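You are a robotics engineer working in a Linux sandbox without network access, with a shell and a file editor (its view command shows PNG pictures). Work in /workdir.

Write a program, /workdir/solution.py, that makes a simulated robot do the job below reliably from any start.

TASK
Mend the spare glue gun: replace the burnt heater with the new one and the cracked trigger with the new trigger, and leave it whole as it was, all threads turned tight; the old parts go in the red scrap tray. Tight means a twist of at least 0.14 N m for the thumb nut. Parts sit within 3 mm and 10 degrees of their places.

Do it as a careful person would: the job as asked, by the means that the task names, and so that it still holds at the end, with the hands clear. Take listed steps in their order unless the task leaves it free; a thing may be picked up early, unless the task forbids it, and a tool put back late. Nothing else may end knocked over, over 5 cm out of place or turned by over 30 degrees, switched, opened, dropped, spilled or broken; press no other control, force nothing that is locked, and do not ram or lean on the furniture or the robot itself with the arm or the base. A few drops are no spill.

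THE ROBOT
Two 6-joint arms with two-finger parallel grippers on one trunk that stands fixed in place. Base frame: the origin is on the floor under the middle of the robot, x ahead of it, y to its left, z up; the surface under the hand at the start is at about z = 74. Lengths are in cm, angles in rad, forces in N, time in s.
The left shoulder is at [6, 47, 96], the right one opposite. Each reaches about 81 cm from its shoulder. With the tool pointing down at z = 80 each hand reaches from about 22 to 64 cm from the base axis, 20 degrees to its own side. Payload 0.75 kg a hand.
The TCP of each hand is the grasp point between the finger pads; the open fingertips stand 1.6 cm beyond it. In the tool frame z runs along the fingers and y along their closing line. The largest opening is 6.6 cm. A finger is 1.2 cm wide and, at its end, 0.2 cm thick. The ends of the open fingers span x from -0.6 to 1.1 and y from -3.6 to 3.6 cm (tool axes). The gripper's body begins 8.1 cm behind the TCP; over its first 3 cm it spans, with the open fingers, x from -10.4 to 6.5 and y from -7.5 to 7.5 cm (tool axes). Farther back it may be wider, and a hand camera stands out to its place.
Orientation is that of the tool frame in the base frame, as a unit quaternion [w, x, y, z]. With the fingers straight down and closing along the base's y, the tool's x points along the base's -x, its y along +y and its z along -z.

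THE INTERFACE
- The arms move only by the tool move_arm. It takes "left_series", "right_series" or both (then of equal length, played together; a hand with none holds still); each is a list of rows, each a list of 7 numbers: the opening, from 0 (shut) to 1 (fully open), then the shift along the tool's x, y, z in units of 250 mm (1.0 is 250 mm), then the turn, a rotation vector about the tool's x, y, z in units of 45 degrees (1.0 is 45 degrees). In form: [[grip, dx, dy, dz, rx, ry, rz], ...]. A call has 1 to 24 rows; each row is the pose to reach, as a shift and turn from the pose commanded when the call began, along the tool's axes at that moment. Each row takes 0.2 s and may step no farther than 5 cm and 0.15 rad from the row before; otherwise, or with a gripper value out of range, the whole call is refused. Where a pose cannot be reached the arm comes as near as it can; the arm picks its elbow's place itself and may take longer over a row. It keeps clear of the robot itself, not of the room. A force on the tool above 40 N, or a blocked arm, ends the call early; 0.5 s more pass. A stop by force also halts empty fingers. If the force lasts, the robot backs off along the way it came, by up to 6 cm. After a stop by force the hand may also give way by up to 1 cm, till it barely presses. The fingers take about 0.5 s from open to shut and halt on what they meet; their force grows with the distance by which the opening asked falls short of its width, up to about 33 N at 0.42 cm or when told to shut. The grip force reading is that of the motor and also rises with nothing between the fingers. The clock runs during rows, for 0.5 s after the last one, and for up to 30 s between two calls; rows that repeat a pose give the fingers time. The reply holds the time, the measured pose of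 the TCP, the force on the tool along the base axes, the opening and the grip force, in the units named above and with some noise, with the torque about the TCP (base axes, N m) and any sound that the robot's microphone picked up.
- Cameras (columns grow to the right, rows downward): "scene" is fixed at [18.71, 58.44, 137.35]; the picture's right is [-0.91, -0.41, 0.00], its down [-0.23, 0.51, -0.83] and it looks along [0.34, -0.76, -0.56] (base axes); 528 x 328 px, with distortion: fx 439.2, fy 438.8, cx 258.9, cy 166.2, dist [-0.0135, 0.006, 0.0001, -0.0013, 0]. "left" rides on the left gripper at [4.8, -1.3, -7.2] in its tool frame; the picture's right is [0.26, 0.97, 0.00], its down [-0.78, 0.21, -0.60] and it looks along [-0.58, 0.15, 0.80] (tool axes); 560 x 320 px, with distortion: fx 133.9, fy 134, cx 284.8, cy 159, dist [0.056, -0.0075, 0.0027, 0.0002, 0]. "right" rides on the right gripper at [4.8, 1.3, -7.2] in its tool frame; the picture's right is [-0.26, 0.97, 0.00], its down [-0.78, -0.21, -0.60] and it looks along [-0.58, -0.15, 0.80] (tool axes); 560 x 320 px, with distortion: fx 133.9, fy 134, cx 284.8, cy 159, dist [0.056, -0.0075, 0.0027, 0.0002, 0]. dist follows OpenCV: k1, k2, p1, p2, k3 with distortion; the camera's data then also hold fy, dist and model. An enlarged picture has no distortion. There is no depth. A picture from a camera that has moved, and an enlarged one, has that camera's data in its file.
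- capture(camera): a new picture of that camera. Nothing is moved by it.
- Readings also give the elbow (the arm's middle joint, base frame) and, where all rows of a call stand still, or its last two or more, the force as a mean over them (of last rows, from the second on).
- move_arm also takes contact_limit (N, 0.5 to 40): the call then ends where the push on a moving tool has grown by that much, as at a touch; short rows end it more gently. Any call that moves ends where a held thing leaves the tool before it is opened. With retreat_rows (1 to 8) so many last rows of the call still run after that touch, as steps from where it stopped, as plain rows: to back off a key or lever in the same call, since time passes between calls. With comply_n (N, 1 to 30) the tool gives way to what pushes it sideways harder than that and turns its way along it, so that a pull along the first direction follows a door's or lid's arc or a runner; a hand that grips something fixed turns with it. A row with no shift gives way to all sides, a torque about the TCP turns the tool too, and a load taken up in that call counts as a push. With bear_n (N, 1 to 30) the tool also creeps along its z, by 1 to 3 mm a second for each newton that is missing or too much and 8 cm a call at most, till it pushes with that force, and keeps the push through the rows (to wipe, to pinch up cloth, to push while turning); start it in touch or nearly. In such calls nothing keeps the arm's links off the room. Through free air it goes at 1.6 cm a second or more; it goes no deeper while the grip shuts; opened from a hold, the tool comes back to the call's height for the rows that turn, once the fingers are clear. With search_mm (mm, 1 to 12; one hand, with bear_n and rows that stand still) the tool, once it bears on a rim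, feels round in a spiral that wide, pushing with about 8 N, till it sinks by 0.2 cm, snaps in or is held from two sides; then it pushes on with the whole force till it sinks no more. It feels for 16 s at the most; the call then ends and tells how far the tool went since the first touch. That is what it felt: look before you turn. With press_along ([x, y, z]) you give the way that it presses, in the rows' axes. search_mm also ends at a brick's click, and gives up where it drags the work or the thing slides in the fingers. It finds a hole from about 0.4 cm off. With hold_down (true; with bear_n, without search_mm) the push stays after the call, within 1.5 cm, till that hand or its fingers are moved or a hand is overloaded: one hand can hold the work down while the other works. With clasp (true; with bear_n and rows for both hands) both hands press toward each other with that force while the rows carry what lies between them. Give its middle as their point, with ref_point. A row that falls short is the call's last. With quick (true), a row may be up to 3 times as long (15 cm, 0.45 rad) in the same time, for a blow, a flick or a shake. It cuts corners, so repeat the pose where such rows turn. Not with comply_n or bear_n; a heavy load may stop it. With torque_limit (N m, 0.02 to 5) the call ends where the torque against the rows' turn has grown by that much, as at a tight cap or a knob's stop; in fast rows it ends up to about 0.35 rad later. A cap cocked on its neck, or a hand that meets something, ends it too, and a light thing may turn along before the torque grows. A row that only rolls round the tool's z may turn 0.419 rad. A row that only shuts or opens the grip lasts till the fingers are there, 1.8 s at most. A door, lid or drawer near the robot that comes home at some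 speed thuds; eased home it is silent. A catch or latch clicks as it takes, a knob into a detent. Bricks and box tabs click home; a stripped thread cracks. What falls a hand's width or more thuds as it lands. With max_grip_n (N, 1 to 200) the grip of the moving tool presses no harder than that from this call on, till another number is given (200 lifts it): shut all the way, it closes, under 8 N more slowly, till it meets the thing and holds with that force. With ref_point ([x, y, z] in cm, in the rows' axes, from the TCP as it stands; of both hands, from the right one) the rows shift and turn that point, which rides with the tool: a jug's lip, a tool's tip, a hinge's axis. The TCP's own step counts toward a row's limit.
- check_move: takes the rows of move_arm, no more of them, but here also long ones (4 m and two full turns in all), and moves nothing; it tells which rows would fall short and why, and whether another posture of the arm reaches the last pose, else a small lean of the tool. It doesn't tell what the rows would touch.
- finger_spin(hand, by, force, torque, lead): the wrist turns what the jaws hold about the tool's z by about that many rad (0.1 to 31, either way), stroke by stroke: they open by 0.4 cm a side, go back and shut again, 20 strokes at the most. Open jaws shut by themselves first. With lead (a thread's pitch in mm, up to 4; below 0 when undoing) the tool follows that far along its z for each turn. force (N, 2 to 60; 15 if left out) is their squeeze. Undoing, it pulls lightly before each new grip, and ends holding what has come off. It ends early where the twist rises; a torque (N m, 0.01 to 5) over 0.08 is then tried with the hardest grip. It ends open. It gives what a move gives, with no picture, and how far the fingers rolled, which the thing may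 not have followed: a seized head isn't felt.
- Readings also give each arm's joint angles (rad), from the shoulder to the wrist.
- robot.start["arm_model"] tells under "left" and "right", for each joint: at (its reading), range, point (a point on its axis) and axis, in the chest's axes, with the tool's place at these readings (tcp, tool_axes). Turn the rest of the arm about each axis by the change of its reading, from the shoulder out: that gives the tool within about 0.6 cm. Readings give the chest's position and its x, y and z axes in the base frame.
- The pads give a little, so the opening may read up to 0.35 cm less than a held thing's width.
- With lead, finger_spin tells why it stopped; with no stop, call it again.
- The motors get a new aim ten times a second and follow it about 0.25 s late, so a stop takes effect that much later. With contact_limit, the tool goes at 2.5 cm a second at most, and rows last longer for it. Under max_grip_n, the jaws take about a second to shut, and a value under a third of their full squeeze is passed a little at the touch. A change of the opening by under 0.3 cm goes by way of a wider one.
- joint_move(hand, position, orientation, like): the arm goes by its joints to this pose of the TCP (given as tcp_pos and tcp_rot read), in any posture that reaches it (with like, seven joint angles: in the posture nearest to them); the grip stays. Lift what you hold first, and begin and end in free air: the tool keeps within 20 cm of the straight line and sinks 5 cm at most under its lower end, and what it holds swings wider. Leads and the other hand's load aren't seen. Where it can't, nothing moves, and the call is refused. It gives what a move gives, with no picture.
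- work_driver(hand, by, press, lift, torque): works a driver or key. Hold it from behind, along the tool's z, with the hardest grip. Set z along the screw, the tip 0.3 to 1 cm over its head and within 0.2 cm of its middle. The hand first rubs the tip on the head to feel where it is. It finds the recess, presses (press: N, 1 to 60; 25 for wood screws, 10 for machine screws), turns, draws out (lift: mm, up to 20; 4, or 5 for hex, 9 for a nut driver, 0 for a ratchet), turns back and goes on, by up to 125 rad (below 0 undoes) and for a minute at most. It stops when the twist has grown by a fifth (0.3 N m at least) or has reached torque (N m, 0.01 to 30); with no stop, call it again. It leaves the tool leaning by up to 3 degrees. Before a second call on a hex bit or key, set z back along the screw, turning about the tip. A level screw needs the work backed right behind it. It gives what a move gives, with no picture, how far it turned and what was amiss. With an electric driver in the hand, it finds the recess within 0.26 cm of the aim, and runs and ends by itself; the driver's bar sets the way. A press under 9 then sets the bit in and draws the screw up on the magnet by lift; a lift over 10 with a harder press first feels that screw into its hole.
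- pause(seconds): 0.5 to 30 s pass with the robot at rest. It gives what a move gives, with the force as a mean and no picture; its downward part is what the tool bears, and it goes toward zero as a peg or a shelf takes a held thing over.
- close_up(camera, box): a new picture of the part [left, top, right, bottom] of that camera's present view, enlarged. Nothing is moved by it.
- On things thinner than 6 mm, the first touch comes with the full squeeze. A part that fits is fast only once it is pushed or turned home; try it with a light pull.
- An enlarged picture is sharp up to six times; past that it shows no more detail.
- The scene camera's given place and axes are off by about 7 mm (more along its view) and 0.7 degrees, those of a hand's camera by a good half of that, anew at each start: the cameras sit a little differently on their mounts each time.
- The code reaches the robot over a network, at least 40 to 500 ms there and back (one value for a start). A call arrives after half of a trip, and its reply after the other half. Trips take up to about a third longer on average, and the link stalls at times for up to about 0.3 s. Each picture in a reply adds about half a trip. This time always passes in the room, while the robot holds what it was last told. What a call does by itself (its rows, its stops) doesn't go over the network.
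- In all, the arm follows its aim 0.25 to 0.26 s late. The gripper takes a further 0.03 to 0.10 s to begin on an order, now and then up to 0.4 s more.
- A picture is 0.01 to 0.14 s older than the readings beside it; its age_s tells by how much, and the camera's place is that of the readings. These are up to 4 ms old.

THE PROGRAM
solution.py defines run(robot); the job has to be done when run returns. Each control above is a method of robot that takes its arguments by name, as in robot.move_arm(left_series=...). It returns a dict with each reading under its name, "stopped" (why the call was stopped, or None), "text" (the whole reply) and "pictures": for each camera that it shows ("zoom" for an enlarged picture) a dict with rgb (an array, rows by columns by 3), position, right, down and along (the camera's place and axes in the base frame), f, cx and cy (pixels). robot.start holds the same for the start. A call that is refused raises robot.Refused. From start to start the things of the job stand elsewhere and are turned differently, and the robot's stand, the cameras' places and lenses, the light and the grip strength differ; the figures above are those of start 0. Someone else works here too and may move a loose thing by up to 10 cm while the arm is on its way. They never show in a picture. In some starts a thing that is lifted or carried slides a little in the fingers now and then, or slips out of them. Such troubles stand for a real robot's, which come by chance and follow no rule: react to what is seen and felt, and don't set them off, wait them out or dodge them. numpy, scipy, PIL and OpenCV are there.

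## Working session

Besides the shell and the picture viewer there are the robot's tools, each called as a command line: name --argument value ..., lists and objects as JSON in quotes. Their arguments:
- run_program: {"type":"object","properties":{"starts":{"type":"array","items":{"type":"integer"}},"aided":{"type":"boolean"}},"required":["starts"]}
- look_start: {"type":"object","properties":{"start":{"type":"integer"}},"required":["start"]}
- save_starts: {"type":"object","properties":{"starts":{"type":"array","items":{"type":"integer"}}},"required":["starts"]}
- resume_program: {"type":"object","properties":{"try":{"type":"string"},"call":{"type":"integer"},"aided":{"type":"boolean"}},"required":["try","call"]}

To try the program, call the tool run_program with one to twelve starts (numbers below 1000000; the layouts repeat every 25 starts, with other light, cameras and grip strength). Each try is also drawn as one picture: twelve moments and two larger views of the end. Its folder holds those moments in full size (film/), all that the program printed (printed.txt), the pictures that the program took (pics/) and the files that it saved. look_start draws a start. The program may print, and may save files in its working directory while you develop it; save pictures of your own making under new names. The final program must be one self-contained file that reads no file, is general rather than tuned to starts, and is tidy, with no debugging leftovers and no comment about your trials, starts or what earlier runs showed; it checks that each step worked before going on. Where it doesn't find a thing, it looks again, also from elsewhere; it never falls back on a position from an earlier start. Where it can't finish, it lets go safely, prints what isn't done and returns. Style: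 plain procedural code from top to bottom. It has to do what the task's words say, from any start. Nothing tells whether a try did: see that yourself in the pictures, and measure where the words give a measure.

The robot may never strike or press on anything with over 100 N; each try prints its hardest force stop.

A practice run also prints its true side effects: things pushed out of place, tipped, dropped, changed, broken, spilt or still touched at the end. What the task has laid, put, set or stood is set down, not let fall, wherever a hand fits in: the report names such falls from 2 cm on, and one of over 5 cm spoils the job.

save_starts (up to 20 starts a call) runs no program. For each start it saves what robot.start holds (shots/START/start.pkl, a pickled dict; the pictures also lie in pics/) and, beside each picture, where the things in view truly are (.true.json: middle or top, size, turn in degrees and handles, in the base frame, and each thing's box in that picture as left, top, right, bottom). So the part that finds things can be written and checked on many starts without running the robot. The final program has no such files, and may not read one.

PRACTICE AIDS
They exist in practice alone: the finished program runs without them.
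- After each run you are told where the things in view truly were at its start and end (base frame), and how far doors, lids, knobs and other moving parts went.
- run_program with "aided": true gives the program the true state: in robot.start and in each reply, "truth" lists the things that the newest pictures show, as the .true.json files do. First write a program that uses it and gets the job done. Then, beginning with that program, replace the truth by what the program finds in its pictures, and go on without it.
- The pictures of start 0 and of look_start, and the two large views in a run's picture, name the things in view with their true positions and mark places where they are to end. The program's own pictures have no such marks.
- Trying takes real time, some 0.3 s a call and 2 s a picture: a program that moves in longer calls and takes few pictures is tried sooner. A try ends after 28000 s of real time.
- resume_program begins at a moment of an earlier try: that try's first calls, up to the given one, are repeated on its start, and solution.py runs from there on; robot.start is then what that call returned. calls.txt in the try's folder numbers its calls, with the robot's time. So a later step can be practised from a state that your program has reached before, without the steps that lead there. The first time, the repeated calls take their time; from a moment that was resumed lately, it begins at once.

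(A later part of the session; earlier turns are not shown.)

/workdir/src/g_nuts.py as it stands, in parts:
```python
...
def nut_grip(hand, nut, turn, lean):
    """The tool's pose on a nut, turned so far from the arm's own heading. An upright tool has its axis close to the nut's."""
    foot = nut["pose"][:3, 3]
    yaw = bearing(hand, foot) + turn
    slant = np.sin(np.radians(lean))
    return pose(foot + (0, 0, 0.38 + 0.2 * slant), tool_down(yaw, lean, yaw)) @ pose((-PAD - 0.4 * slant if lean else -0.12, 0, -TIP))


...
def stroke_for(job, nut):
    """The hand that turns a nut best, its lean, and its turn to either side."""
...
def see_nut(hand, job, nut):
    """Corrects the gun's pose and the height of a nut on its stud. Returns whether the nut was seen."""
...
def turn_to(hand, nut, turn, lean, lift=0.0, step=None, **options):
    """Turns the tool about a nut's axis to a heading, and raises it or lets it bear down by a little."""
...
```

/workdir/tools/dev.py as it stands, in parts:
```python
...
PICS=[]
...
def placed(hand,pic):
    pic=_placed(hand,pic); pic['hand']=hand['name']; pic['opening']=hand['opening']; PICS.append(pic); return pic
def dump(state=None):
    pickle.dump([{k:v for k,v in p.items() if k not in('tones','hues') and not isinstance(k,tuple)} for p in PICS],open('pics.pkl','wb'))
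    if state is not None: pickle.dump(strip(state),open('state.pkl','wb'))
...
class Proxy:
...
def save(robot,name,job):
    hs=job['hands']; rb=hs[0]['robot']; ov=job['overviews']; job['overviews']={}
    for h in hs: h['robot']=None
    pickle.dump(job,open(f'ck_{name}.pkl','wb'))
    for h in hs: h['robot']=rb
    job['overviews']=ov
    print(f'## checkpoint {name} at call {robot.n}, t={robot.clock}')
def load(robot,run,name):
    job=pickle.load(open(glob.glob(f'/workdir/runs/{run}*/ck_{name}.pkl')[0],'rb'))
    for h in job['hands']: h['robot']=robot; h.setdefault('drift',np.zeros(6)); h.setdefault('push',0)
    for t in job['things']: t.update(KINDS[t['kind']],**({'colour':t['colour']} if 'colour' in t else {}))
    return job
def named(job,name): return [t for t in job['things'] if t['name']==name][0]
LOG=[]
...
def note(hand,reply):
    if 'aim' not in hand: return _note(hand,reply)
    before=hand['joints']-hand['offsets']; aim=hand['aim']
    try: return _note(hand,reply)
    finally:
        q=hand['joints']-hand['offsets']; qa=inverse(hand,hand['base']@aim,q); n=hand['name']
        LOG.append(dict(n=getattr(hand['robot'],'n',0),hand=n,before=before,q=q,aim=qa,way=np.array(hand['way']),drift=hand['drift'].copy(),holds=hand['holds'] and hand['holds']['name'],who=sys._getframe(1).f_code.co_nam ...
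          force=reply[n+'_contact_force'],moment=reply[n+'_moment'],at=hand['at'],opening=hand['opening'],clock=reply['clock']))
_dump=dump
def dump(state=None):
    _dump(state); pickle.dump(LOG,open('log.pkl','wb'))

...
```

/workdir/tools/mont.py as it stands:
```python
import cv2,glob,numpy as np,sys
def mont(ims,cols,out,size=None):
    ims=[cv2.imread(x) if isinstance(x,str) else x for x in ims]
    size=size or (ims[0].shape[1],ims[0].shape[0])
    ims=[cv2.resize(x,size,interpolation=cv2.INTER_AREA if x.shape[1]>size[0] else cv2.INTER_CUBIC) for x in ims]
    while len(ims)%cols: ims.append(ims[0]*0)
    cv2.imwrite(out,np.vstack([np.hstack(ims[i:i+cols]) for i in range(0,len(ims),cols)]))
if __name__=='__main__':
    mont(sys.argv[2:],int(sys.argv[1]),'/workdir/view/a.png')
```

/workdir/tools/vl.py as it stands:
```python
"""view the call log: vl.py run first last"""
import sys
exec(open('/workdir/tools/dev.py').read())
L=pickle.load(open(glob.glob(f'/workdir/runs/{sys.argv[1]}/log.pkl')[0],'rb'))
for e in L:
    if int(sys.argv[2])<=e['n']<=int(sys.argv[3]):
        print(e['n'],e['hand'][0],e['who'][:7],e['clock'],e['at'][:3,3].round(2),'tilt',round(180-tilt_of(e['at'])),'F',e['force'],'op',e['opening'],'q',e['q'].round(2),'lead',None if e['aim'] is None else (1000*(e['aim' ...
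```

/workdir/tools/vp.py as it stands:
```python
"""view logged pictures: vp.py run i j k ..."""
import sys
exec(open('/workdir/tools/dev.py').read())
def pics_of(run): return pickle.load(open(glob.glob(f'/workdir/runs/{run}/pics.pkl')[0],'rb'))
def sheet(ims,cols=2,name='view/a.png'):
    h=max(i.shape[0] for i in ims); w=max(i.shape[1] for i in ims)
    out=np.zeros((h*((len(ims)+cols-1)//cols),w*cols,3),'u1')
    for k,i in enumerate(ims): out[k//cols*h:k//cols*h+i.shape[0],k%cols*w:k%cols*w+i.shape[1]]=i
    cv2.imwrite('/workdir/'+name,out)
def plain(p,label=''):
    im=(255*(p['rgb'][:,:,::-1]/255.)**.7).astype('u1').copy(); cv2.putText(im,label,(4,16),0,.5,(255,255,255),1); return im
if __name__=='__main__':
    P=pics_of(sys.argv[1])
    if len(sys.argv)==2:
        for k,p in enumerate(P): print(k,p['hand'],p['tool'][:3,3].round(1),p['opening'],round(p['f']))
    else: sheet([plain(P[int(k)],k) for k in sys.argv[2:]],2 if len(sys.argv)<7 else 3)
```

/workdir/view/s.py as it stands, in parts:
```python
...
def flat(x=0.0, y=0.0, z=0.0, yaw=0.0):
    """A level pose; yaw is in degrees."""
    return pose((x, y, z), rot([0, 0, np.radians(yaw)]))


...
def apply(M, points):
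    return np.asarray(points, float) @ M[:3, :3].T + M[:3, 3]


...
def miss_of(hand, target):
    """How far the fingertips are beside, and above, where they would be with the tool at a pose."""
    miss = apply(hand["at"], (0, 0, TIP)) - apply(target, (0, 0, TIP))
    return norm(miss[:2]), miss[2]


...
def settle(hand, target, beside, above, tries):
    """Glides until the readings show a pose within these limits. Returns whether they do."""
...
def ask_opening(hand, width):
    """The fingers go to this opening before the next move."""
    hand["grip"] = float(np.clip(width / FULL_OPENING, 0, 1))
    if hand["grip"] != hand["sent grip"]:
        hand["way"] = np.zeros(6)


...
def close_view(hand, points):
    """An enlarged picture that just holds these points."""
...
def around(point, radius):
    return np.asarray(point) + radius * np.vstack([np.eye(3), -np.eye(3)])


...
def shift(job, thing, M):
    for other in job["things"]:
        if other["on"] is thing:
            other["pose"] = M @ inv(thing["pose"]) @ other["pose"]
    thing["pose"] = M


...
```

```bash
cd /workdir && grep -B14 -A8 "Again" runs/038_start200/printed.txt | grep -v "^   gun" | cut -c1-170; echo ======202;  grep -B12 -A4 "Again" runs/038_start202/printed.txt | grep -v "^   gun"| cut -c1-170; tail -3 runs/038_start202/printed.txt; tail -1 runs/038_start20[238]/times.txt; echo ======201; grep -B7 -A5 "Again" runs/038_start201/printed.txt | cut -c1-200
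```

```text
   nut [49.74 -2.   78.42] 3.193 0.56
   stroke [0.16 0.2 ] [ 0.33 -0.02] 1.94 -0.1 199.5
   left 837 1001
   nut [49.76 -2.   78.45] 3.213 0.58
   stroke [0.27 0.03] [0.19 0.23] 1.83 0.3 213.2
   left 717 912
   nut [49.75 -1.99 78.49] 3.237 0.54
   stroke [0.06 0.02] [0.08 0.06] 1.89 -0.6 225.1
   left 597 803
   nut [49.77 -2.   78.49] 3.266 0.55
   stroke [0.18 0.2 ] [0.72 0.96] 0.0 4.4 239.9
Again: the fingers missed the upper nut
   nut [49.75 -1.96 78.52] 3.252 0.61
   nut [49.73 -1.99 78.49] 3.274 0.56
   stroke [ 0.11 -0.14] [ 0.16 -0.07] 1.93 2.0 259.6
   left 477 635
   nut [49.88 -1.94 78.53] 3.301 0.56
======202
   left 207 394
   nut [49.35 -2.07 78.45] 3.354 0.54
   stroke [ 0.11 -0.03] [0.12 0.04] 1.82 1.4 282.2
   left 77 276
   nut [49.4  -2.05 78.51] 3.387 0.54
   stroke [0.14 0.05] [ 0.28 -0.09] 1.82 1.2 293.9
   left -52 123
   nut [49.38 -2.13 78.5 ] 3.403 0.54
   stroke [0.03 0.01] [ 1.21 -0.57] 0.68 6.0 307.6
Again: the fingers missed the upper nut
   nut [49.37 -1.79 78.83] 3.399 0.5
   nut [49.34 -1.94 78.54] 3.404 0.53
--
   nut [49.42 -1.87 78.5 ] 3.415 0.53
   stroke [ 0.12 -0.17] [ 0.29 -0.42] 1.82 -0.2 345.5
   left -312 -2
   risen 0.85 of [0.19 0.42] [0.39, 0.56]
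   nut [49.42 -1.81 78.78] 3.398 0.59
   stroke [ 0.09 -0.07] [ 0.03 -0.23] 1.83 -2.2 362.1
   nut [49.46 -1.81 78.65] 3.357 0.61
   stroke [0.03 0.15] [0.29 0.66] 0.0 2.7 375.2
Again: the fingers missed the upper nut
   nut [49.46 -1.81 78.65] 3.357 0.61
   stroke [0.03 0.15] [0.29 0.66] 0.0 2.7 375.2
Again: the fingers missed the upper nut
======201
  plan new trigger right [ 53.02 -19.64  77.31] rv[ 112.9 -132.5    7.7] [44.99 -1.58 75.63] rv[  0.   -0.  -89.9] True 843.3
   see new trigger [21.47  9.92 -0.03] rv[ -0.2   0.3 -90.3] 0.79 level [0.   0.   0.01] 0.79 loose [-0.03  0.01  0.02] rv[0.4 1.5 0. ] 0.8
   gripped new trigger 1.41 [-0.05 -0.02  0.1 ] [-0.12 -0.02  0.14] [ 0.56  0.96  0.98 -0.1   1.29 -0.82]
   load [ 0.03  0.01 -0.01] rv[ 0.   0.1 -0.1] 0.76 loose [0.   0.01 0.06] rv[ 0.2 -0.3  0.2] 0.76
   gun [42.66 -1.34 75.19] rv[ -0.   -0.  -90.3] 0.83
   load [-0.01 -0.    0.  ] rv[0.  0.  0.1] 0.75 loose [-0.   -0.   -0.02] rv[ 0.1 -0.2 -0.1] 0.75
   gun [42.66 -1.34 75.19] rv[ -0.   -0.  -90.3] 0.43
Again: the gun doesn't show under the new trigger
  plan new trigger right [42.08 -1.43 79.79] rv[178.1 -14.4  12.7] [44.91 -1.79 75.54] rv[ -0.   -0.  -90.3] True 869.1
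   load [ 0.  0. -0.] rv[-0.   0.1 -0.1] 0.76 loose [-0.   -0.    0.02] rv[ 0.2 -0.6  0.1] 0.76
   gun [42.67 -1.33 75.21] rv[  0.   -0.  -90.5] 0.82
   load [-0.01 -0.    0.  ] rv[-0.   0.   0.1] 0.72 loose [ 0.   -0.   -0.01] rv[ 0.1  0.7 -0.1] 0.72
   gun [42.7  -1.33 75.24] rv[  0.   -0.  -90.5] 0.79
--
   left 1558
   gun [42.59 -1.27 75.17] rv[ -0.2   0.  -90. ] 0.69
   nut [48.75 -2.04 78.34] 3.27 0.67
   stroke [ 0.04 -0.01] [ 0.08 -0.34] 1.9 -0.1 1169.8
   left 1393
   gun [42.67 -1.02 75.21] rv[  0.    0.  -90.4] 0.76
   nut [48.82 -2.04 78.58] 3.269 0.67
Again: the fingers don't get round the upper nut
   gun [42.7  -1.33 75.29] rv[ -0.    0.1 -91.4] 0.82
   nut [48.85 -2.22 78.58] 3.31 0.57
   gun [42.72 -1.29 75.34] rv[  0.    0.  -90.7] 0.78
   nut [48.87 -2.15 78.65] 3.295 0.58
   stroke [ 0.1  -0.13] [ 0.04 -0.22] 1.82 -0.2 1216.7tail: option used in invalid context -- 1
```

```bash
cd /workdir && grep -B8 -A4 -m2 "Again" runs/038_start208/printed.txt | cut -c1-200; tail -5 runs/038_start208/printed.txt | cut -c1-300;  tail -3 runs/038_start203/printed.txt | cut -c1-200; ls runs/038_start208 runs/038_start203; ls runs/038_start208/pics | tail -8
```

```text
   gun [44.33 -1.27 75.17] rv[  0.1   0.1 -91.4] 0.95
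   nut [50.45 -2.18 78.61] 3.424 0.54
   stroke [0.16 0.08] [ 0.2  -0.04] 1.82 0.0 315.5
   left -240 -29
   gun [44.29 -1.08 75.32] rv[  0.1   0.  -90.6] 0.79
   risen 0.07 of [0.19 0.77] [0.9, 0.37]
  plan upper nut right [50.66 -2.48 81.51] rv[-129.1   98.9   28. ] [ 47.4  -14.32  75.31] rv[ -0.   -0.1 119.4] True 318.5
   load [0.13 0.01 0.06] rv[-0.1  0.4  0. ] 0.38 loose [0.03 0.04 0.03] rv[-0.7 -4.6  2. ] 0.36
Again: the upper nut doesn't show in the fingers
  plan upper nut right [ 47.16 -13.86  82.19] rv[ 59.5 144.7 -12.2] [ 47.4  -14.32  75.31] rv[ -0.   -0.1 119.4] True 326.1
   load [0.12 0.01 0.05] rv[-0.2  0.4 -0. ] 0.38 loose [0.03 0.04 0.03] rv[-0.7 -4.7  1.9] 0.35
Again: the upper nut doesn't show in the fingers
  plan upper nut right [ 47.15 -13.88  81.97] rv[ 59.3 144.6 -12.8] [ 47.4  -14.32  75.31] rv[ -0.   -0.1 119.4] True 329.3
   load [0.12 0.01 0.06] rv[-0.2  0.4 -0.1] 0.39 loose [0.04 0.04 0.02] rv[-0.6 -4.6  1.9] 0.34
Again: the upper nut doesn't show in the fingers
  plan upper nut right [ 47.1  -13.89  81.96] rv[ 59.4 144.7 -13. ] [ 47.4  -14.32  75.31] rv[ -0.   -0.1 119.4] True 332.6
  plan upper nut right [ 47.19 -14.05  82.13] rv[ 60.  144.5 -12.7] [ 47.4  -14.32  75.31] rv[ -0.   -0.1 119.4] True 344.5
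   load [0.12 0.01 0.05] rv[-0.2  0.4 -0.1] 0.38 loose [ 0.05  0.04 -0.01] rv[-0.5 -4.6  1.8] 0.34
Again: the upper nut doesn't show in the fingers
Stopped: the upper nut didn't get to its place.
  plan upper nut right [ 47.04 -14.    82.03] rv[ 59.5 144.6 -13. ] [ 47.4  -14.32  75.31] rv[ -0.   -0.1 119.4] True 347.4
   stroke [0.04 0.05] [0.05 0.12] 1.8 -0.9 359.8
   left 1262 1651
   gun [41.71  0.17 75.13] rv[  0.    0.  -89.4] 0.82
runs/038_start203:
ck_11.pkl
ck_12.pkl
ck_13.pkl
ck_14.pkl
pics
printed.txt
solution.py
times.txt

runs/038_start208:
ck_12.pkl
ck_13.pkl
ck_14.pkl
pics
printed.txt
solution.py
times.txt
171_zoom.json
171_zoom.png
173_zoom.json
173_zoom.png
175_zoom.json
175_zoom.png
177_zoom.json
177_zoom.png
```

```bash
cd /workdir && for r in 200 201 202 203 205 206 207 208; do echo $r $(head -1 runs/038_start$r/times.txt | cut -c1-60) "..." $(tail -n1 runs/038_start$r/times.txt) $(stat -c %y runs/038_start$r/times.txt | cut -c12-19) $(awk '{s+=$6} END{print s/NR}' runs/038_start$r/times.txt); done;  for r in 103 104 113 134; do awk '{s+=$6} END{print s/NR}' runs/032_start$r/times.txt; done; dmesg | tail -5; python3 - <<'E'
from PIL import Image
import glob
f=sorted(glob.glob('/workdir/runs/038_start208/pics/*zoom.png'))
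g=sorted(glob.glob('/workdir/runs/038_start202/pics/*zoom.png')); print(len(g),g[-14:])
ims=[Image.open(x) for x in [f[-1]]+g[-5:]]
o=Image.new('RGB',(1680,640))
for k,i in enumerate(ims): o.paste(i,(k%3*560,k//3*320))
o.save('/workdir/view/a.png')
E
```

```text
200 1 move_arm sim 2.8 real 2.7 at 320 open 6.62 ... 672 move_arm sim 4.9 real 9.1 at 5297 open 3.28 07:41:36 6.43393
201 1 move_arm sim 3.0 real 2.7 at 367 open 6.59 ... 714 move_arm sim 5.1 real 9.5 at 5861 open 3.3 07:51:01 6.72983
202 1 move_arm sim 2.6 real 3.2 at 316 open 6.61 ... 146 move_arm sim 2.1 real 5.4 at 1072 open 2.28 06:31:12 4.93493
203 1 move_arm sim 3.0 real 3.5 at 323 open 6.6 ... 161 close_up sim 0.0 real 4.1 at 1062 open None 06:31:02 4.38447
205 1 move_arm sim 3.1 real 2.8 at 368 open 6.6 ... 282 move_arm sim 2.2 real 4.0 at 2871 open 5.55 07:01:11 6.60071
206 1 move_arm sim 3.3 real 3.9 at 319 open 6.64 ... 95 move_arm sim 3.3 real 3.2 at 675 open 6.6 06:24:34 3.57368
207 1 move_arm sim 3.3 real 2.4 at 364 open 6.6 ... 706 move_arm sim 5.4 real 11.3 at 5712 open 2.32 07:48:31 6.62833
208 1 move_arm sim 3.0 real 2.5 at 365 open 6.6 ... 144 close_up sim 0.0 real 1.1 at 1049 open None 06:30:48 4.40764
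4.85667
3.10942
3.15752
2.62595
45 ['/workdir/runs/038_start202/pics/108_zoom.png', '/workdir/runs/038_start202/pics/111_zoom.png', '/workdir/runs/038_start202/pics/118_zoom.png', '/workdir/runs/038_start202/pics/125_zoom.png', '/workdir/runs/038_start202/pics/129_zoom.png', '/workdir/runs/038_start202/pics/135_zoom.png', '/workdir/runs/038_start202/pics/139_zoom.png', '/workdir/runs/038_start202/pics/149_zoom.png', '/workdir/runs/038_start202/pics/154_zoom.png', '/workdir/runs/038_start202/pics/159_zoom.png', '/workdir/runs/038_start202/pics/163_zoom.png', '/workdir/runs/038_start202/pics/167_zoom.png', '/workdir/runs/038_start202/pics/171_zoom.png', '/workdir/runs/038_start202/pics/177_zoom.png']bash: dmesg: command not found
```

View /workdir/view/a.png

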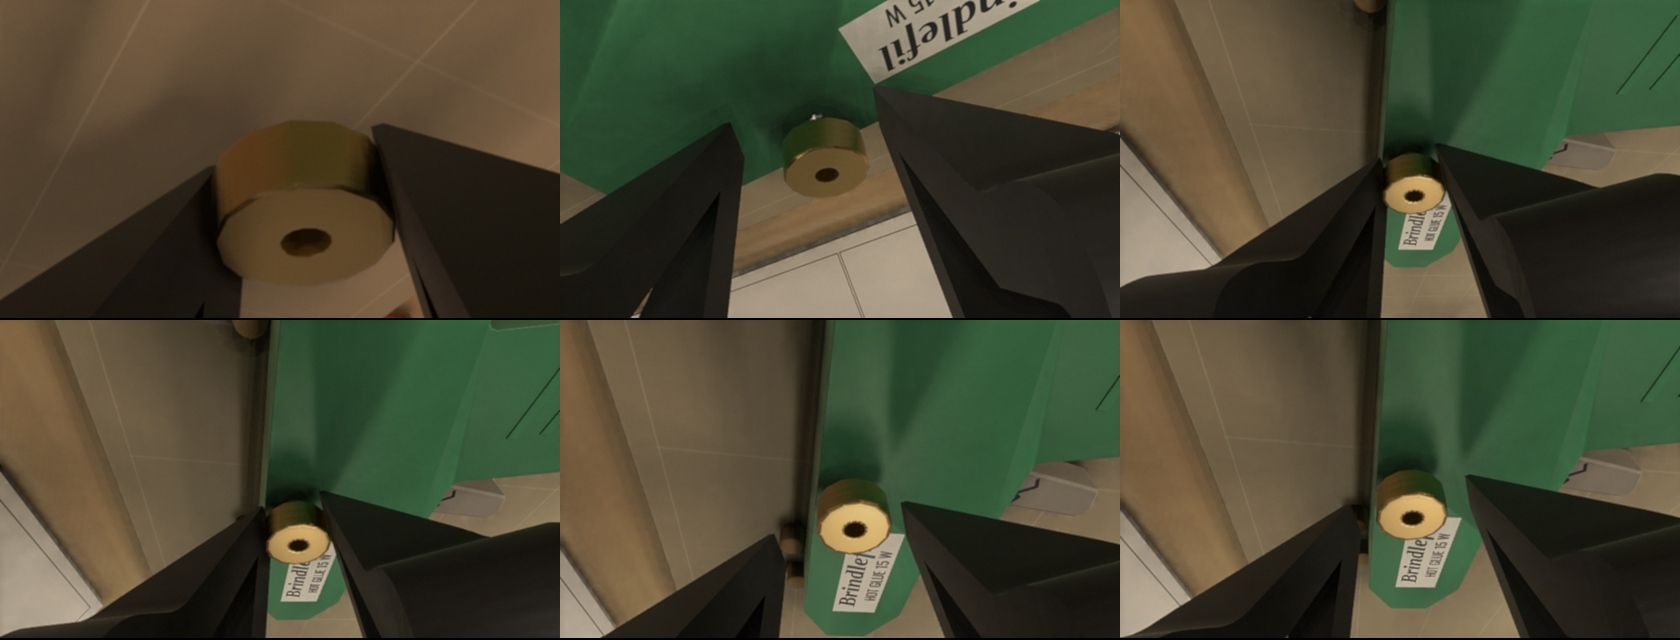

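```bash
cd /workdir && python3 - <<'E'
p='tools/dev.py'; s=open(p).read()
s=s.replace("pic['opening']=hand['opening']; PICS.append(pic); return pic","pic['opening']=hand['opening']; pic['n']=getattr(hand['robot'],'n',0); PICS.append(dict(pic)); return pic")
s=s.replace("opening=hand['opening'],clock=reply['clock'])","opening=hand['opening'],grip=reply[n+'_gripper_force'],clock=reply['clock'])")
open(p,'w').write(s)
E
python3 tools/vl.py 038_start200 92 114 | cut -c1-175; grep -n "gun \[" runs/038_start200/printed.txt | sed -n 11,14p; grep -n "max_grip\|def " tools/ba.py | head
```

```text
92 r aim_joi 207.5 [49.45 -1.7  80.61] tilt 25 F [-5.1, -6.5, 0.5] op 3.25 q [ 0.93  1.09  0.67 -0.4   1.23  1.3 ] lead [  2. -10. -11.  -3.  -2.   2.] [ 1  1 -1]
93 r play 213.2 [49.87 -2.38 80.8 ] tilt 25 F [-3.2, -1.6, 0.3] op 1.83 q [ 0.67  1.08  0.69  0.45  1.22 -1.28] lead [ -2.  -7. -11.   6.  11.  -7.] [0 0 0]
94 r play 218.2 [49.16 -1.97 80.93] tilt 25 F [-4.7, -6.7, 0.9] op 3.33 q [ 0.93  1.08  0.69 -0.4   1.23  1.3 ] lead [  1.   4. -39.  -3.  16.  -2.] [0 0 0]
96 r aim_joi 219.4 [49.5  -1.9  80.64] tilt 25 F [-5.3, -6.1, 0.7] op 3.33 q [ 0.93  1.1   0.66 -0.4   1.24  1.3 ] lead [ -3. -14.  -3.  -1.  -7.   1.] [-1  1 -1]
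97 r play 225.1 [49.81 -2.27 80.69] tilt 25 F [-4.3, -1.8, -0.6] op 1.89 q [ 0.67  1.08  0.7   0.44  1.21 -1.28] lead [ -4.   0. -29.   4.  16.  -3.] [0 0 0]
98 r play 230.0 [49.41 -1.83 80.82] tilt 25 F [-4.7, -7.1, 0.8] op 3.32 q [ 0.93  1.11  0.64 -0.4   1.26  1.29] lead [  1.  -9. -12.  -3.   1.  -2.] [0 0 0]
100 r play 239.9 [49.31 -1.69 81.58] tilt 25 F [-5.7, -4.4, 4.4] op 0.0 q [ 0.68  1.05  0.73  0.45  1.19 -1.29] lead [-16.   8. -23.  -4.  11.   3.] [0 0 0]
101 r play 241.2 [49.52 -2.02 81.29] tilt 25 F [7.0, 5.4, -0.5] op 2.31 q [ 0.68  1.05  0.73  0.45  1.19 -1.29] lead [  5. -29. -10.   1.   1.   1.] [0 0 0]
102 r aim_joi 242.0 [49.5  -2.05 81.24] tilt 25 F [5.6, 5.3, -0.7] op 2.26 q [ 0.68  1.05  0.74  0.45  1.18 -1.3 ] lead [  1. -38. -10.  -5.   1.   2.] [0 0 0]
103 r aim_joi 242.9 [49.54 -2.11 82.38] tilt 25 F [0.1, 0.7, -3.8] op 2.26 q [ 0.68  1.03  0.73  0.44  1.2  -1.29] lead [  0. -43. -15.  -1.   4.   7.] [ 0 -1 -1]
104 r aim_joi 243.7 [49.52 -2.14 83.09] tilt 25 F [0.1, 0.1, -1.9] op 2.26 q [ 0.68  1.02  0.73  0.44  1.22 -1.28] lead [ -1. -44. -14.  -4.   2.   8.] [ 0 -1 -1]
105 r play 247.0 [49.63 -2.2  83.62] tilt 25 F [5.7, 5.0, -1.5] op 3.3 q [0.8  0.81 1.12 0.03 0.77 0.01] lead [  3. -39.  -5.  -4.  -1.   7.] [0 0 0]
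106 r aim_joi 247.8 [49.71 -2.07 82.94] tilt 26 F [1.1, 0.7, 1.4] op 3.3 q [0.8  0.82 1.13 0.02 0.74 0.02] lead [  2.  -2. -10.   2.   4.  -4.] [1 1 0]
108 r aim_joi 249.1 [49.62 -1.95 82.21] tilt 25 F [0.1, 0.1, 1.3] op 3.3 q [0.8  0.83 1.13 0.03 0.74 0.01] lead [ -2.  -3. -12.   1.   6.  -0.] [0 1 0]
109 r aim_joi 250.0 [49.63 -2.27 80.55] tilt 25 F [1.4, 0.8, 2.3] op 3.3 q [0.8  0.86 1.14 0.02 0.71 0.02] lead [-4. -4. -9.  0.  4. -3.] [-1  1  1]
110 r play 252.5 [49.4  -2.19 80.53] tilt 25 F [-5.1, -6.5, 1.1] op 3.3 q [ 0.93  1.09  0.68 -0.4   1.23  1.3 ] lead [  3.  -6. -19.  -4.   4.   1.] [-1  1  1]
112 r aim_joi 253.7 [49.54 -2.04 80.48] tilt 25 F [-3.9, -5.5, 0.9] op 3.3 q [ 0.93  1.1   0.65 -0.4   1.24  1.3 ] lead [  3. -12.  -7.  -5.  -9.   1.] [ 1  1 -1]
113 r play 259.6 [49.91 -2.09 80.54] tilt 25 F [-3.5, -3.0, 2.0] op 1.93 q [ 0.67  1.1   0.65  0.44  1.23 -1.27] lead [ -3. -14.   1.   3.  -7.  -6.] [0 0 0]
114 r play 264.5 [49.53 -2.17 80.64] tilt 25 F [-4.1, -4.6, 0.9] op 3.33 q [ 0.92  1.09  0.67 -0.39  1.24  1.29] lead [  3.  -5. -19.  -5.   4.   3.] [0 0 0]
46:   gun [43.65 -1.16 75.2 ] rv[  0.    0.  -90.8] 0.92
50:   gun [43.63 -1.16 75.2 ] rv[  0.    0.  -90.7] 0.94
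54:   gun [43.62 -1.17 75.2 ] rv[  0.    0.  -90.7] 0.92
58:   gun [43.64 -1.17 75.21] rv[  0.    0.  -90.7] 0.92
6:def q2R(q): return Rotation.from_quat([q[1],q[2],q[3],q[0]]).as_matrix()
7:def camT(p):
10:def toolT(r,h): return pose(r[h+'_tcp_pos'],q2R(r[h+'_tcp_rot']))
11:def dT(x): return pose(x[:3],rot(x[3:6]))
12:def draw(pic,items,scale=2,blockers=(),gamma=.7,crop=None,spacing=4):
24:def adjust(build,par,free,views,poses,schedule=((14,5),(8,3),(5,1.5),(3,1),(3,.8)),prior=None,psig=.15,verbose=True,spacing=5):
75:def ortho(p,M,z,x0,x1,y0,y1,ppc=50,grid=True,gamma=.75):
87:def back(p,M,uv,axis,val):
91:def tri(obs):
```

```bash
cd /workdir && cat > solution.py <<'E'
exec(open('/workdir/tools/dev.py').read())
def run(robot):
    robot=Proxy(robot,98); job=load(robot,'038_start200','12')
    for h in job['hands']: note(h,robot.start); h['aim']=h['read']
    hand=job['hands'][1]; hand['sent grip']=hand['grip']=3.3/FULL_OPENING
    nut=named(job,'upper nut'); gun=job['gun']
    shift(job,gun,flat(43.64,-1.17,75.21,-90.7)); nut['pose']=gun['pose']@flat(*nut['stud'],3.266)
    _,lean,sweep=stroke_for(job,nut)
    try:
        for force,sense in ((LIGHT,1),(LIGHT,-1),(LIGHT,1),(LIGHT,-1),(FIRM,1),(FIRM,-1),(FIRM,1),(FIRM,-1)):
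            ask_opening(hand,3.3); turn_to(hand,nut,-sense*sweep,lean,0.1); see_nut(hand,job,nut)
            grip=nut_grip(hand,nut,-sense*sweep,lean); settle(hand,grip,0.13,0.2,2)
            out=[np.round(miss_of(hand,grip),2)]
            ask_opening(hand,0)
            for t in (-60,-30,0,30,60):
                turn_to(hand,nut,sense*t,lean,0,max_grip_n=force)
                g=nut_grip(hand,nut,sense*t,lean); D=inv(g)@hand['at']; pic=close_view(hand,around(nut['pose'][:3,3],2.5))
                N,s=fit([pic],NUT,nut['pose'],(.3,.3,.3,2,2,.1),.5,0,reach=16)
                out.append(f"t{t} tips {(apply(hand['at'],(PAD,0,TIP))-apply(g,(PAD,0,TIP))).round(2)} seen {(N-nut['pose'])[:3,3].round(2)} {s:.1f} op {hand['opening']} g {LOG[-1]['grip']} m {LOG[-1]['moment'][2]}")
            print(force,sense,*out,sep='\n    ')
    except (Trouble,Setback) as e: print('TROUBLE',e)
    finally: dump()
E
```

```text
(no output)
```

resume_program --try "038_start200" --call 98

```text
start 200: the program ran to its end; ended at 337 s after 107 calls; force stops 0; side effects: gun nut0 is still touched; picture: runs/039_start200/film.png
truly, at the start (base frame, cm): new heater middle [50.4, -33.0, 76.2], turned -21.0 degrees; new trigger middle [32.3, -2.1, 76.2], turned 169.0 degrees; glue gun cover middle [43.2, -0.7, 77.3], turned -90.0 degrees; thumb nut middle [49.4, -1.5, 78.7], turned -90.0 degrees; thumb nut middle [38.8, -6.2, 78.7], turned -90.0 degrees; burnt heater middle [48.2, 4.4, 76.5], turned -90.0 degrees; cracked trigger middle [43.2, -1.6, 76.4], turned -90.0 degrees; red scrap tray top [43.3, -18.9, 75.6], turned 75.0 degrees; red scrap tray middle [43.3, -18.9, 76.4], turned -105.0 degrees; beige project board middle [40.5, 0.0, 75.0],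 turned -90.0 degrees; glue gun body middle [43.2, -0.8, 77.1], turned -90.0 degrees; glue gun leaflet middle [70.0, 6.9, 87.3], turned -85.0 degrees
truly, at the end (base frame, cm): new heater middle [50.4, -33.0, 76.2], turned -21.0 degrees; new trigger middle [32.3, -2.1, 76.2], turned 169.0 degrees; glue gun cover middle [43.2, -0.7, 77.4], turned -90.0 degrees; thumb nut middle [49.3, -1.4, 79.2], turned -36.0 degrees; thumb nut middle [38.8, -6.1, 78.7], turned -90.0 degrees; burnt heater middle [48.2, 4.5, 76.7], turned -89.0 degrees; cracked trigger middle [43.2, -1.5, 76.6], turned -89.0 degrees; red scrap tray top [43.3, -18.9, 75.6], turned 75.0 degrees; glue gun body middle [43.2, -0.7, 77.2], turned -90.0 degrees; beige project board middle [40.5, 0.0, 75.0], turned -90.0 degrees; red scrap tray middle [43.3, -18.9, 76.4], turned -105.0 degrees; glue gun leaflet middle [70.0, 6.9, 87.3], turned -85.0 degrees
.6 op 1.82 g 8.4 m -0.03
    t-30 tips [-0.02 -0.11 -0.57] seen [ 0.05  0.17 -0.16] 0.6 op 1.82 g 8.6 m 0.03
    t0 tips [ 0.   -0.03 -0.62] seen [ 0.23  0.16 -0.2 ] 0.5 op 1.82 g 9.0 m 0.0
    t30 tips [-0.09 -0.03 -0.62] seen [ 0.28  0.04 -0.26] 0.5 op 1.82 g 9.1 m 0.08
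    t60 tips [-0.17 -0.08 -0.66] seen [-0.05 -0.1  -0.15] 0.5 op 1.82 g 9.0 m 0.06
   gun [43.62 -1.03 75.22] rv[  0.    0.1 -90.9] 0.91
   nut [49.75 -1.89 78.49] 3.269 0.57
26
    1
    [0.1 0. ]
    t-60 tips [-0.09 -0.08 -0.18] seen [ 0.33 -0.21 -0.17] 0.5 op 1.78 g 23.7 m 0.07
    t-30 tips [ 0.05 -0.09 -0.21] seen [ 0.44 -0.   -0.18] 0.5 op 1.78 g 23.5 m -0.05
    t0 tips [ 0.12 -0.1  -0.2 ] seen [ 0.47  0.22 -0.21] 0.5 op 1.78 g 24.1 m -0.02
    t30 tips [ 0.17 -0.09 -0.12] seen [ 0.23  0.21 -0.04] 0.6 op 1.78 g 23.8 m -0.04
    t60 tips [ 0.19 -0.05 -0.11] seen [ 0.1   0.35 -0.08] 0.6 op 1.78 g 24.1 m -0.07
   gun [43.76 -1.06 75.35] rv[  0.1  -0.  -90.3] 0.81
   nut [49.9  -1.89 78.65] 3.251 0.59
26
    -1
    [ 0.1  -0.05]
    t-60 tips [ 0.13 -0.01  0.23] seen [ 0.04  0.35 -0.21] 0.6 op 1.77 g 24.7 m 0.07
    t-30 tips [-0.    0.01  0.17] seen [ 0.07  0.34 -0.26] 0.6 op 1.77 g 24.3 m 0.03
    t0 tips [-0.01  0.01  0.12] seen [ 0.15  0.18 -0.24] 0.5 op 1.77 g 24.7 m 0.05
    t30 tips [-0.09 -0.    0.15] seen [ 0.05  0.04 -0.16] 0.5 op 1.77 g 24.2 m 0.03
    t60 tips [-0.14 -0.04  0.09] seen [ 0.16 -0.12 -0.32] 0.5 op 1.77 g 24.1 m 0.04
   gun [43.72 -1.02 75.22] rv[  0.    0.1 -91.2] 0.9
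   nut [49.85 -1.91 78.49] 3.264 0.55
26
    1
    [0.04 0.07]
    t-60 tips [0.01 0.03 0.06] seen [ 0.33 -0.06 -0.23] 0.5 op 1.8 g 25.2 m 0.0
    t-30 tips [0.08 0.07 0.07] seen [ 0.42  0.16 -0.23] 0.5 op 1.8 g 25.7 m -0.06
    t0 tips [0.1  0.13 0.12] seen [ 0.3   0.28 -0.11] 0.5 op 1.8 g 25.0 m -0.02
    t30 tips [0.05 0.14 0.14] seen [ 0.14  0.48 -0.15] 0.5 op 1.8 g 25.6 m -0.06
    t60 tips [0.05 0.16 0.17] seen [-0.01  0.53 -0.19] 0.6 op 1.8 g 25.2 m -0.05
   gun [43.76 -1.   75.34] rv[ -0.1   0.  -89.8] 0.81
   nut [49.88 -1.78 78.62] 3.239 0.53
26
    -1
    [ 0.14 -0.3 ]
    t-60 tips [ 0.05 -0.    0.2 ] seen [-0.03  0.33 -0.19] 0.6 op 1.78 g 26.3 m -0.01
    t-30 tips [ 0.03 -0.01  0.17] seen [ 0.1   0.31 -0.21] 0.5 op 1.78 g 26.6 m 0.07
    t0 tips [-0.    0.03  0.1 ] seen [ 0.3   0.31 -0.34] 0.5 op 1.78 g 26.1 m -0.02
    t30 tips [-0.1  -0.05  0.23] seen [ 0.   -0.01 -0.01] 0.5 op 1.78 g 26.4 m 0.03
    t60 tips [-0.16 -0.05  0.31] seen [ 0.13 -0.12 -0.04] 0.5 op 1.78 g 26.8 m 0.07
```

```bash
cd /workdir; head -42 runs/039_start200/printed.txt | cut -c1-130; python3 tools/vp.py 039_start200 0 1 3 5 19 21
```

```text
   gun [43.64 -1.13 75.18] rv[  0.   0. -91.] 0.92
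   nut [49.76 -2.   78.47] 3.274 0.58
10
    1
    [ 0.04 -0.1 ]
    t-60 tips [-0.06  0.01 -0.23] seen [ 0.26 -0.08 -0.14] 0.5 op 1.93 g 8.8 m 0.04
    t-30 tips [ 0.02  0.01 -0.56] seen [ 0.37  0.08 -0.13] 0.5 op 1.8 g 8.6 m -0.03
    t0 tips [ 0.16  0.08 -0.56] seen [ 0.32  0.23 -0.04] 0.5 op 1.8 g 8.7 m 0.01
    t30 tips [ 0.14  0.04 -0.54] seen [ 0.19  0.27 -0.02] 0.6 op 1.8 g 8.8 m 0.0
    t60 tips [ 0.15  0.04 -0.52] seen [ 0.07  0.4  -0.06] 0.6 op 1.8 g 9.0 m -0.06
   gun [43.76 -1.11 75.34] rv[  0.1   0.  -90.1] 0.83
   nut [49.89 -1.92 78.63] 3.25 0.63
10
    -1
    [ 0.08 -0.08]
    t-60 tips [ 0.02 -0.04  0.02] seen [-0.05  0.31 -0.21] 0.6 op 1.8 g 9.7 m -0.03
    t-30 tips [ 0.02 -0.03 -0.01] seen [ 0.07  0.22 -0.17] 0.6 op 1.8 g 10.1 m 0.08
    t0 tips [ 0.02  0.01 -0.09] seen [ 0.33  0.3  -0.36] 0.5 op 1.81 g 8.9 m -0.01
    t30 tips [-0.02 -0.   -0.07] seen [ 0.34  0.07 -0.29] 0.5 op 1.8 g 9.6 m -0.01
    t60 tips [-0.13 -0.07 -0.12] seen [ 0.23 -0.19 -0.35] 0.5 op 1.8 g 9.5 m 0.05
   gun [43.7  -1.09 75.23] rv[  0.    0.1 -91.2] 0.91
   nut [49.82 -1.98 78.5 ] 3.264 0.56
10
    1
    [0.07 0.07]
    t-60 tips [-0.01  0.16  0.21] seen [ 0.27  0.08 -0.17] 0.5 op 1.8 g 8.8 m -0.04
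    t-30 tips [0.03 0.15 0.2 ] seen [ 0.26  0.21 -0.13] 0.5 op 1.81 g 8.8 m -0.09
    t0 tips [0.06 0.12 0.21] seen [ 0.37  0.42 -0.23] 0.5 op 1.81 g 8.6 m 0.0
    t30 tips [0.07 0.19 0.27] seen [ 0.12  0.43 -0.05] 0.6 op 1.81 g 9.4 m -0.04
    t60 tips [0.02 0.17 0.3 ] seen [-0.05  0.57 -0.17] 0.6 op 1.81 g 8.9 m -0.07
   gun [43.71 -1.04 75.33] rv[  0.   -0.  -89.7] 0.82
   nut [49.85 -1.78 78.62] 3.258 0.59
10
    -1
    [0.06 0.07]
    t-60 tips [-0.01 -0.09 -0.14] seen [-0.11  0.46 -0.03] 0.6 op 1.82 g 8.4 m -0.03
    t-30 tips [-0.02 -0.11 -0.57] seen [ 0.05  0.17 -0.16] 0.6 op 1.82 g 8.6 m 0.03
    t0 tips [ 0.   -0.03 -0.62] seen [ 0.23  0.16 -0.2 ] 0.5 op 1.82 g 9.0 m 0.0
    t30 tips [-0.09 -0.03 -0.62] seen [ 0.28  0.04 -0.26] 0.5 op 1.82 g 9.1 m 0.08
    t60 tips [-0.17 -0.08 -0.66] seen [-0.05 -0.1  -0.15] 0.5 op 1.82 g 9.0 m 0.06
   gun [43.62 -1.03 75.22] rv[  0.    0.1 -90.9] 0.91
   nut [49.75 -1.89 78.49] 3.269 0.57
```

View /workdir/view/a.png

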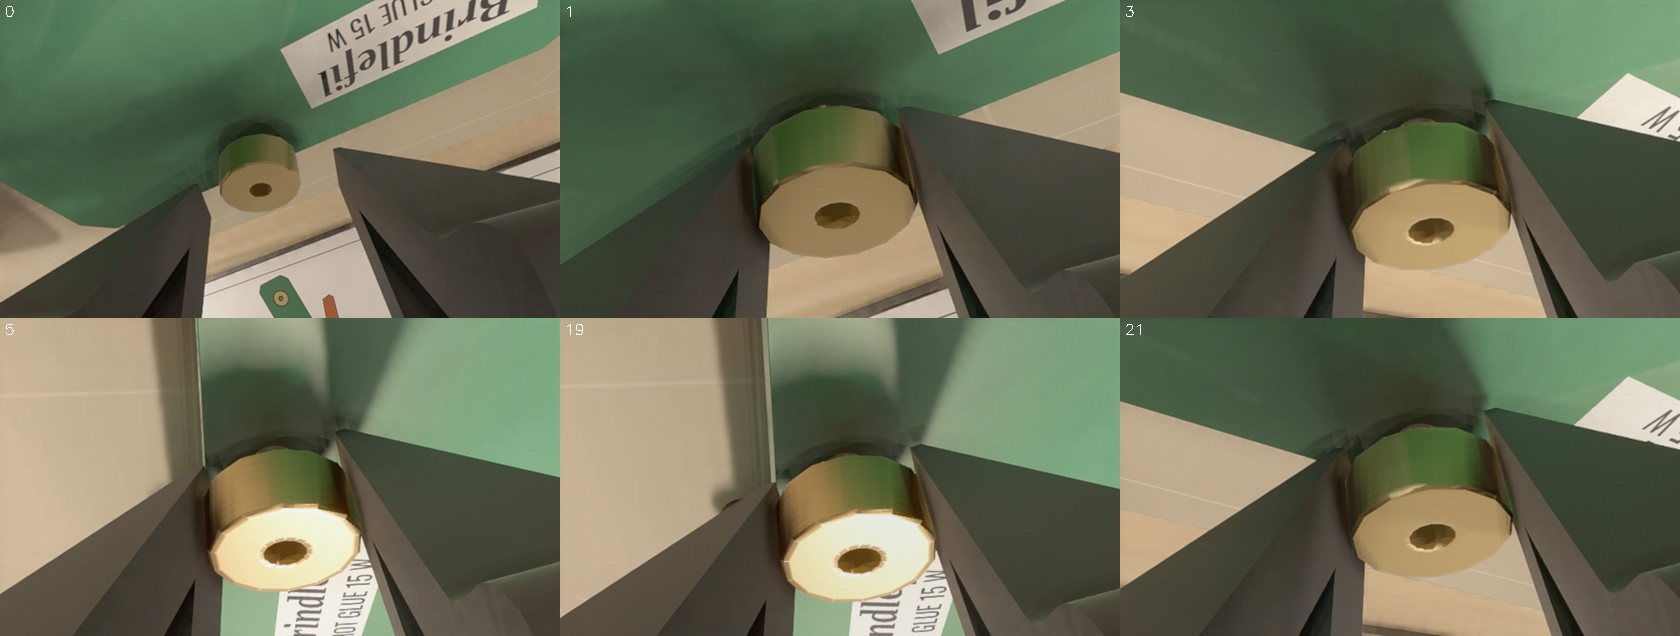

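```bash
cd /workdir && for f in runs/028* runs/03[128]*; do awk -v f=$(basename $f) '/checkpoint 11/{exit} /stroke/{n++; split($0,a,"] "); split(a[3],b," "); s=s" "b[1]} /^   left/{if(k++==1)d=p-$2; p=$2} END{print f, d, s}' $f/printed.txt; done; python3 - <<'E'
import glob,re,numpy as np
rows={}
for f in glob.glob('/workdir/runs/028*/printed.txt')+glob.glob('/workdir/runs/03[128]*/printed.txt'):
    for l in open(f):
        if l.startswith('   stroke'):
            v=[float(x) for x in re.findall(r'-?\d+\.?\d*',l)]
            if v[4]>1.5: rows.setdefault('corner' if v[4]>1.87 else 'flat',[]).append((v[2],v[3]-v[1]))
for k,r in rows.items():
    r=np.array(r); print(k,len(r),'lateral',np.percentile(r[:,0],[50,90,99]).round(2),'dz',np.percentile(r[:,1],[1,10,50,90,99]).round(2))
E
```

```text
028_start1 130  1.77 1.79 1.82 1.82 1.82 1.78 1.84 1.82 1.84 1.82 1.8 1.79 1.81 1.81 1.81 1.79 1.83 1.82 1.83
028_start11 299  1.76 1.96 1.77 1.9 1.82 1.93 1.8 1.94
028_start5 110  1.81 1.89 1.82 1.82 1.95 1.81 1.84 1.79 1.92 1.91 1.77 1.8 1.8 1.94 1.83 1.82 1.83 1.95 1.86 1.8 1.95 1.82
028_start9 299  1.8 1.95 1.79 1.92 1.82 1.92 1.78 1.93
031_start102 130  1.77 1.81 1.8 1.84 1.81 1.81 1.83 1.82 1.82 1.81 1.82 1.82 1.91 1.83 1.9 1.81 1.92 1.94 1.82
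031_start105 110  1.77 1.84 1.8 1.82 1.82 1.82 1.94 1.79 1.91 1.81 1.94 1.88 1.82 1.92 1.87 1.85 1.82 1.94 1.85 1.84 1.8 1.81
031_start109 300  1.82 1.81 1.85 1.84 1.88 1.92 1.83 1.9
031_start111 300  1.88 1.85 1.89 1.82 1.95 1.8 1.92 1.81
032_start103 120  1.85 1.95 1.83 1.94 1.82 1.92 1.79 1.91 1.83 1.95 1.84 1.92 1.82 1.94 1.84 1.9 1.83 1.95 1.84 1.91 1.8 1.85 1.89 1.83 1.88 1.82
032_start104 300  1.78 1.94 1.8 1.94 1.8 1.92 1.81 1.94
032_start113 120  1.82 1.93 1.82 1.92 1.81 1.92 1.8 1.93 1.8 1.91 1.82 1.91 1.83 1.92 1.82 1.91 1.8 1.92 1.93 1.8
032_start134 300  1.85 1.93 1.8 1.91 1.83 1.94 1.84 1.94
038_start200 120  1.77 1.95 1.84 1.92 1.82 1.91 1.81 1.9 1.81 1.88 1.94 1.83 1.89 0.0 1.93 1.84 1.9 1.91 1.81 1.87 1.95
038_start201 131  1.76 1.8 1.81 1.82 1.81 1.79 1.83 1.82 1.8 1.83 1.84 1.83 1.79 1.8 1.81 1.85 1.8 1.8 1.83
038_start202 130  1.74 1.83 1.8 1.82 1.84 1.79 1.81 1.87 1.9 1.91 1.91 1.94 1.82 1.84 1.82 1.82 1.82 0.68 1.7 1.82 1.83 0.0
038_start203 120  1.81 1.82 1.89 1.92 1.82 1.93 1.84 1.91 1.8 1.91 1.94 1.82 1.91 1.81 1.92 1.84 1.91 1.84 1.91 1.93
038_start205 110  1.8 1.81 1.79 1.82 1.8 1.81 1.83 1.93 1.84 1.8 1.8 1.81 1.81 1.93 1.84 1.83 1.83 1.82 1.83 1.8 1.8 1.81 1.81 1.94 1.81 1.81 1.82 1.82 1.95 1.81 1.88
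038_start206 299  1.78 1.91 1.81 1.93 1.83 1.94 1.81 1.89 1.92 1.82 0.38
038_start207 120  1.83 1.93 1.84 1.92 1.79 1.94 1.82 1.96 1.82 1.93 1.82 1.94 1.82 1.93 1.83 1.91 1.8 1.93 1.79 1.89
038_start208 120  1.78 1.95 1.82 1.93 1.9 1.82 1.92 1.8 1.8 1.88 1.84 1.91 1.81 1.93 1.8 1.85 1.92 1.83 1.89 1.82
flat 398 lateral [0.13 0.27 0.56] dz [-0.41 -0.24  0.    0.26  0.54]
corner 236 lateral [0.12 0.25 0.37] dz [-0.34 -0.22  0.05  0.21  0.42]
```

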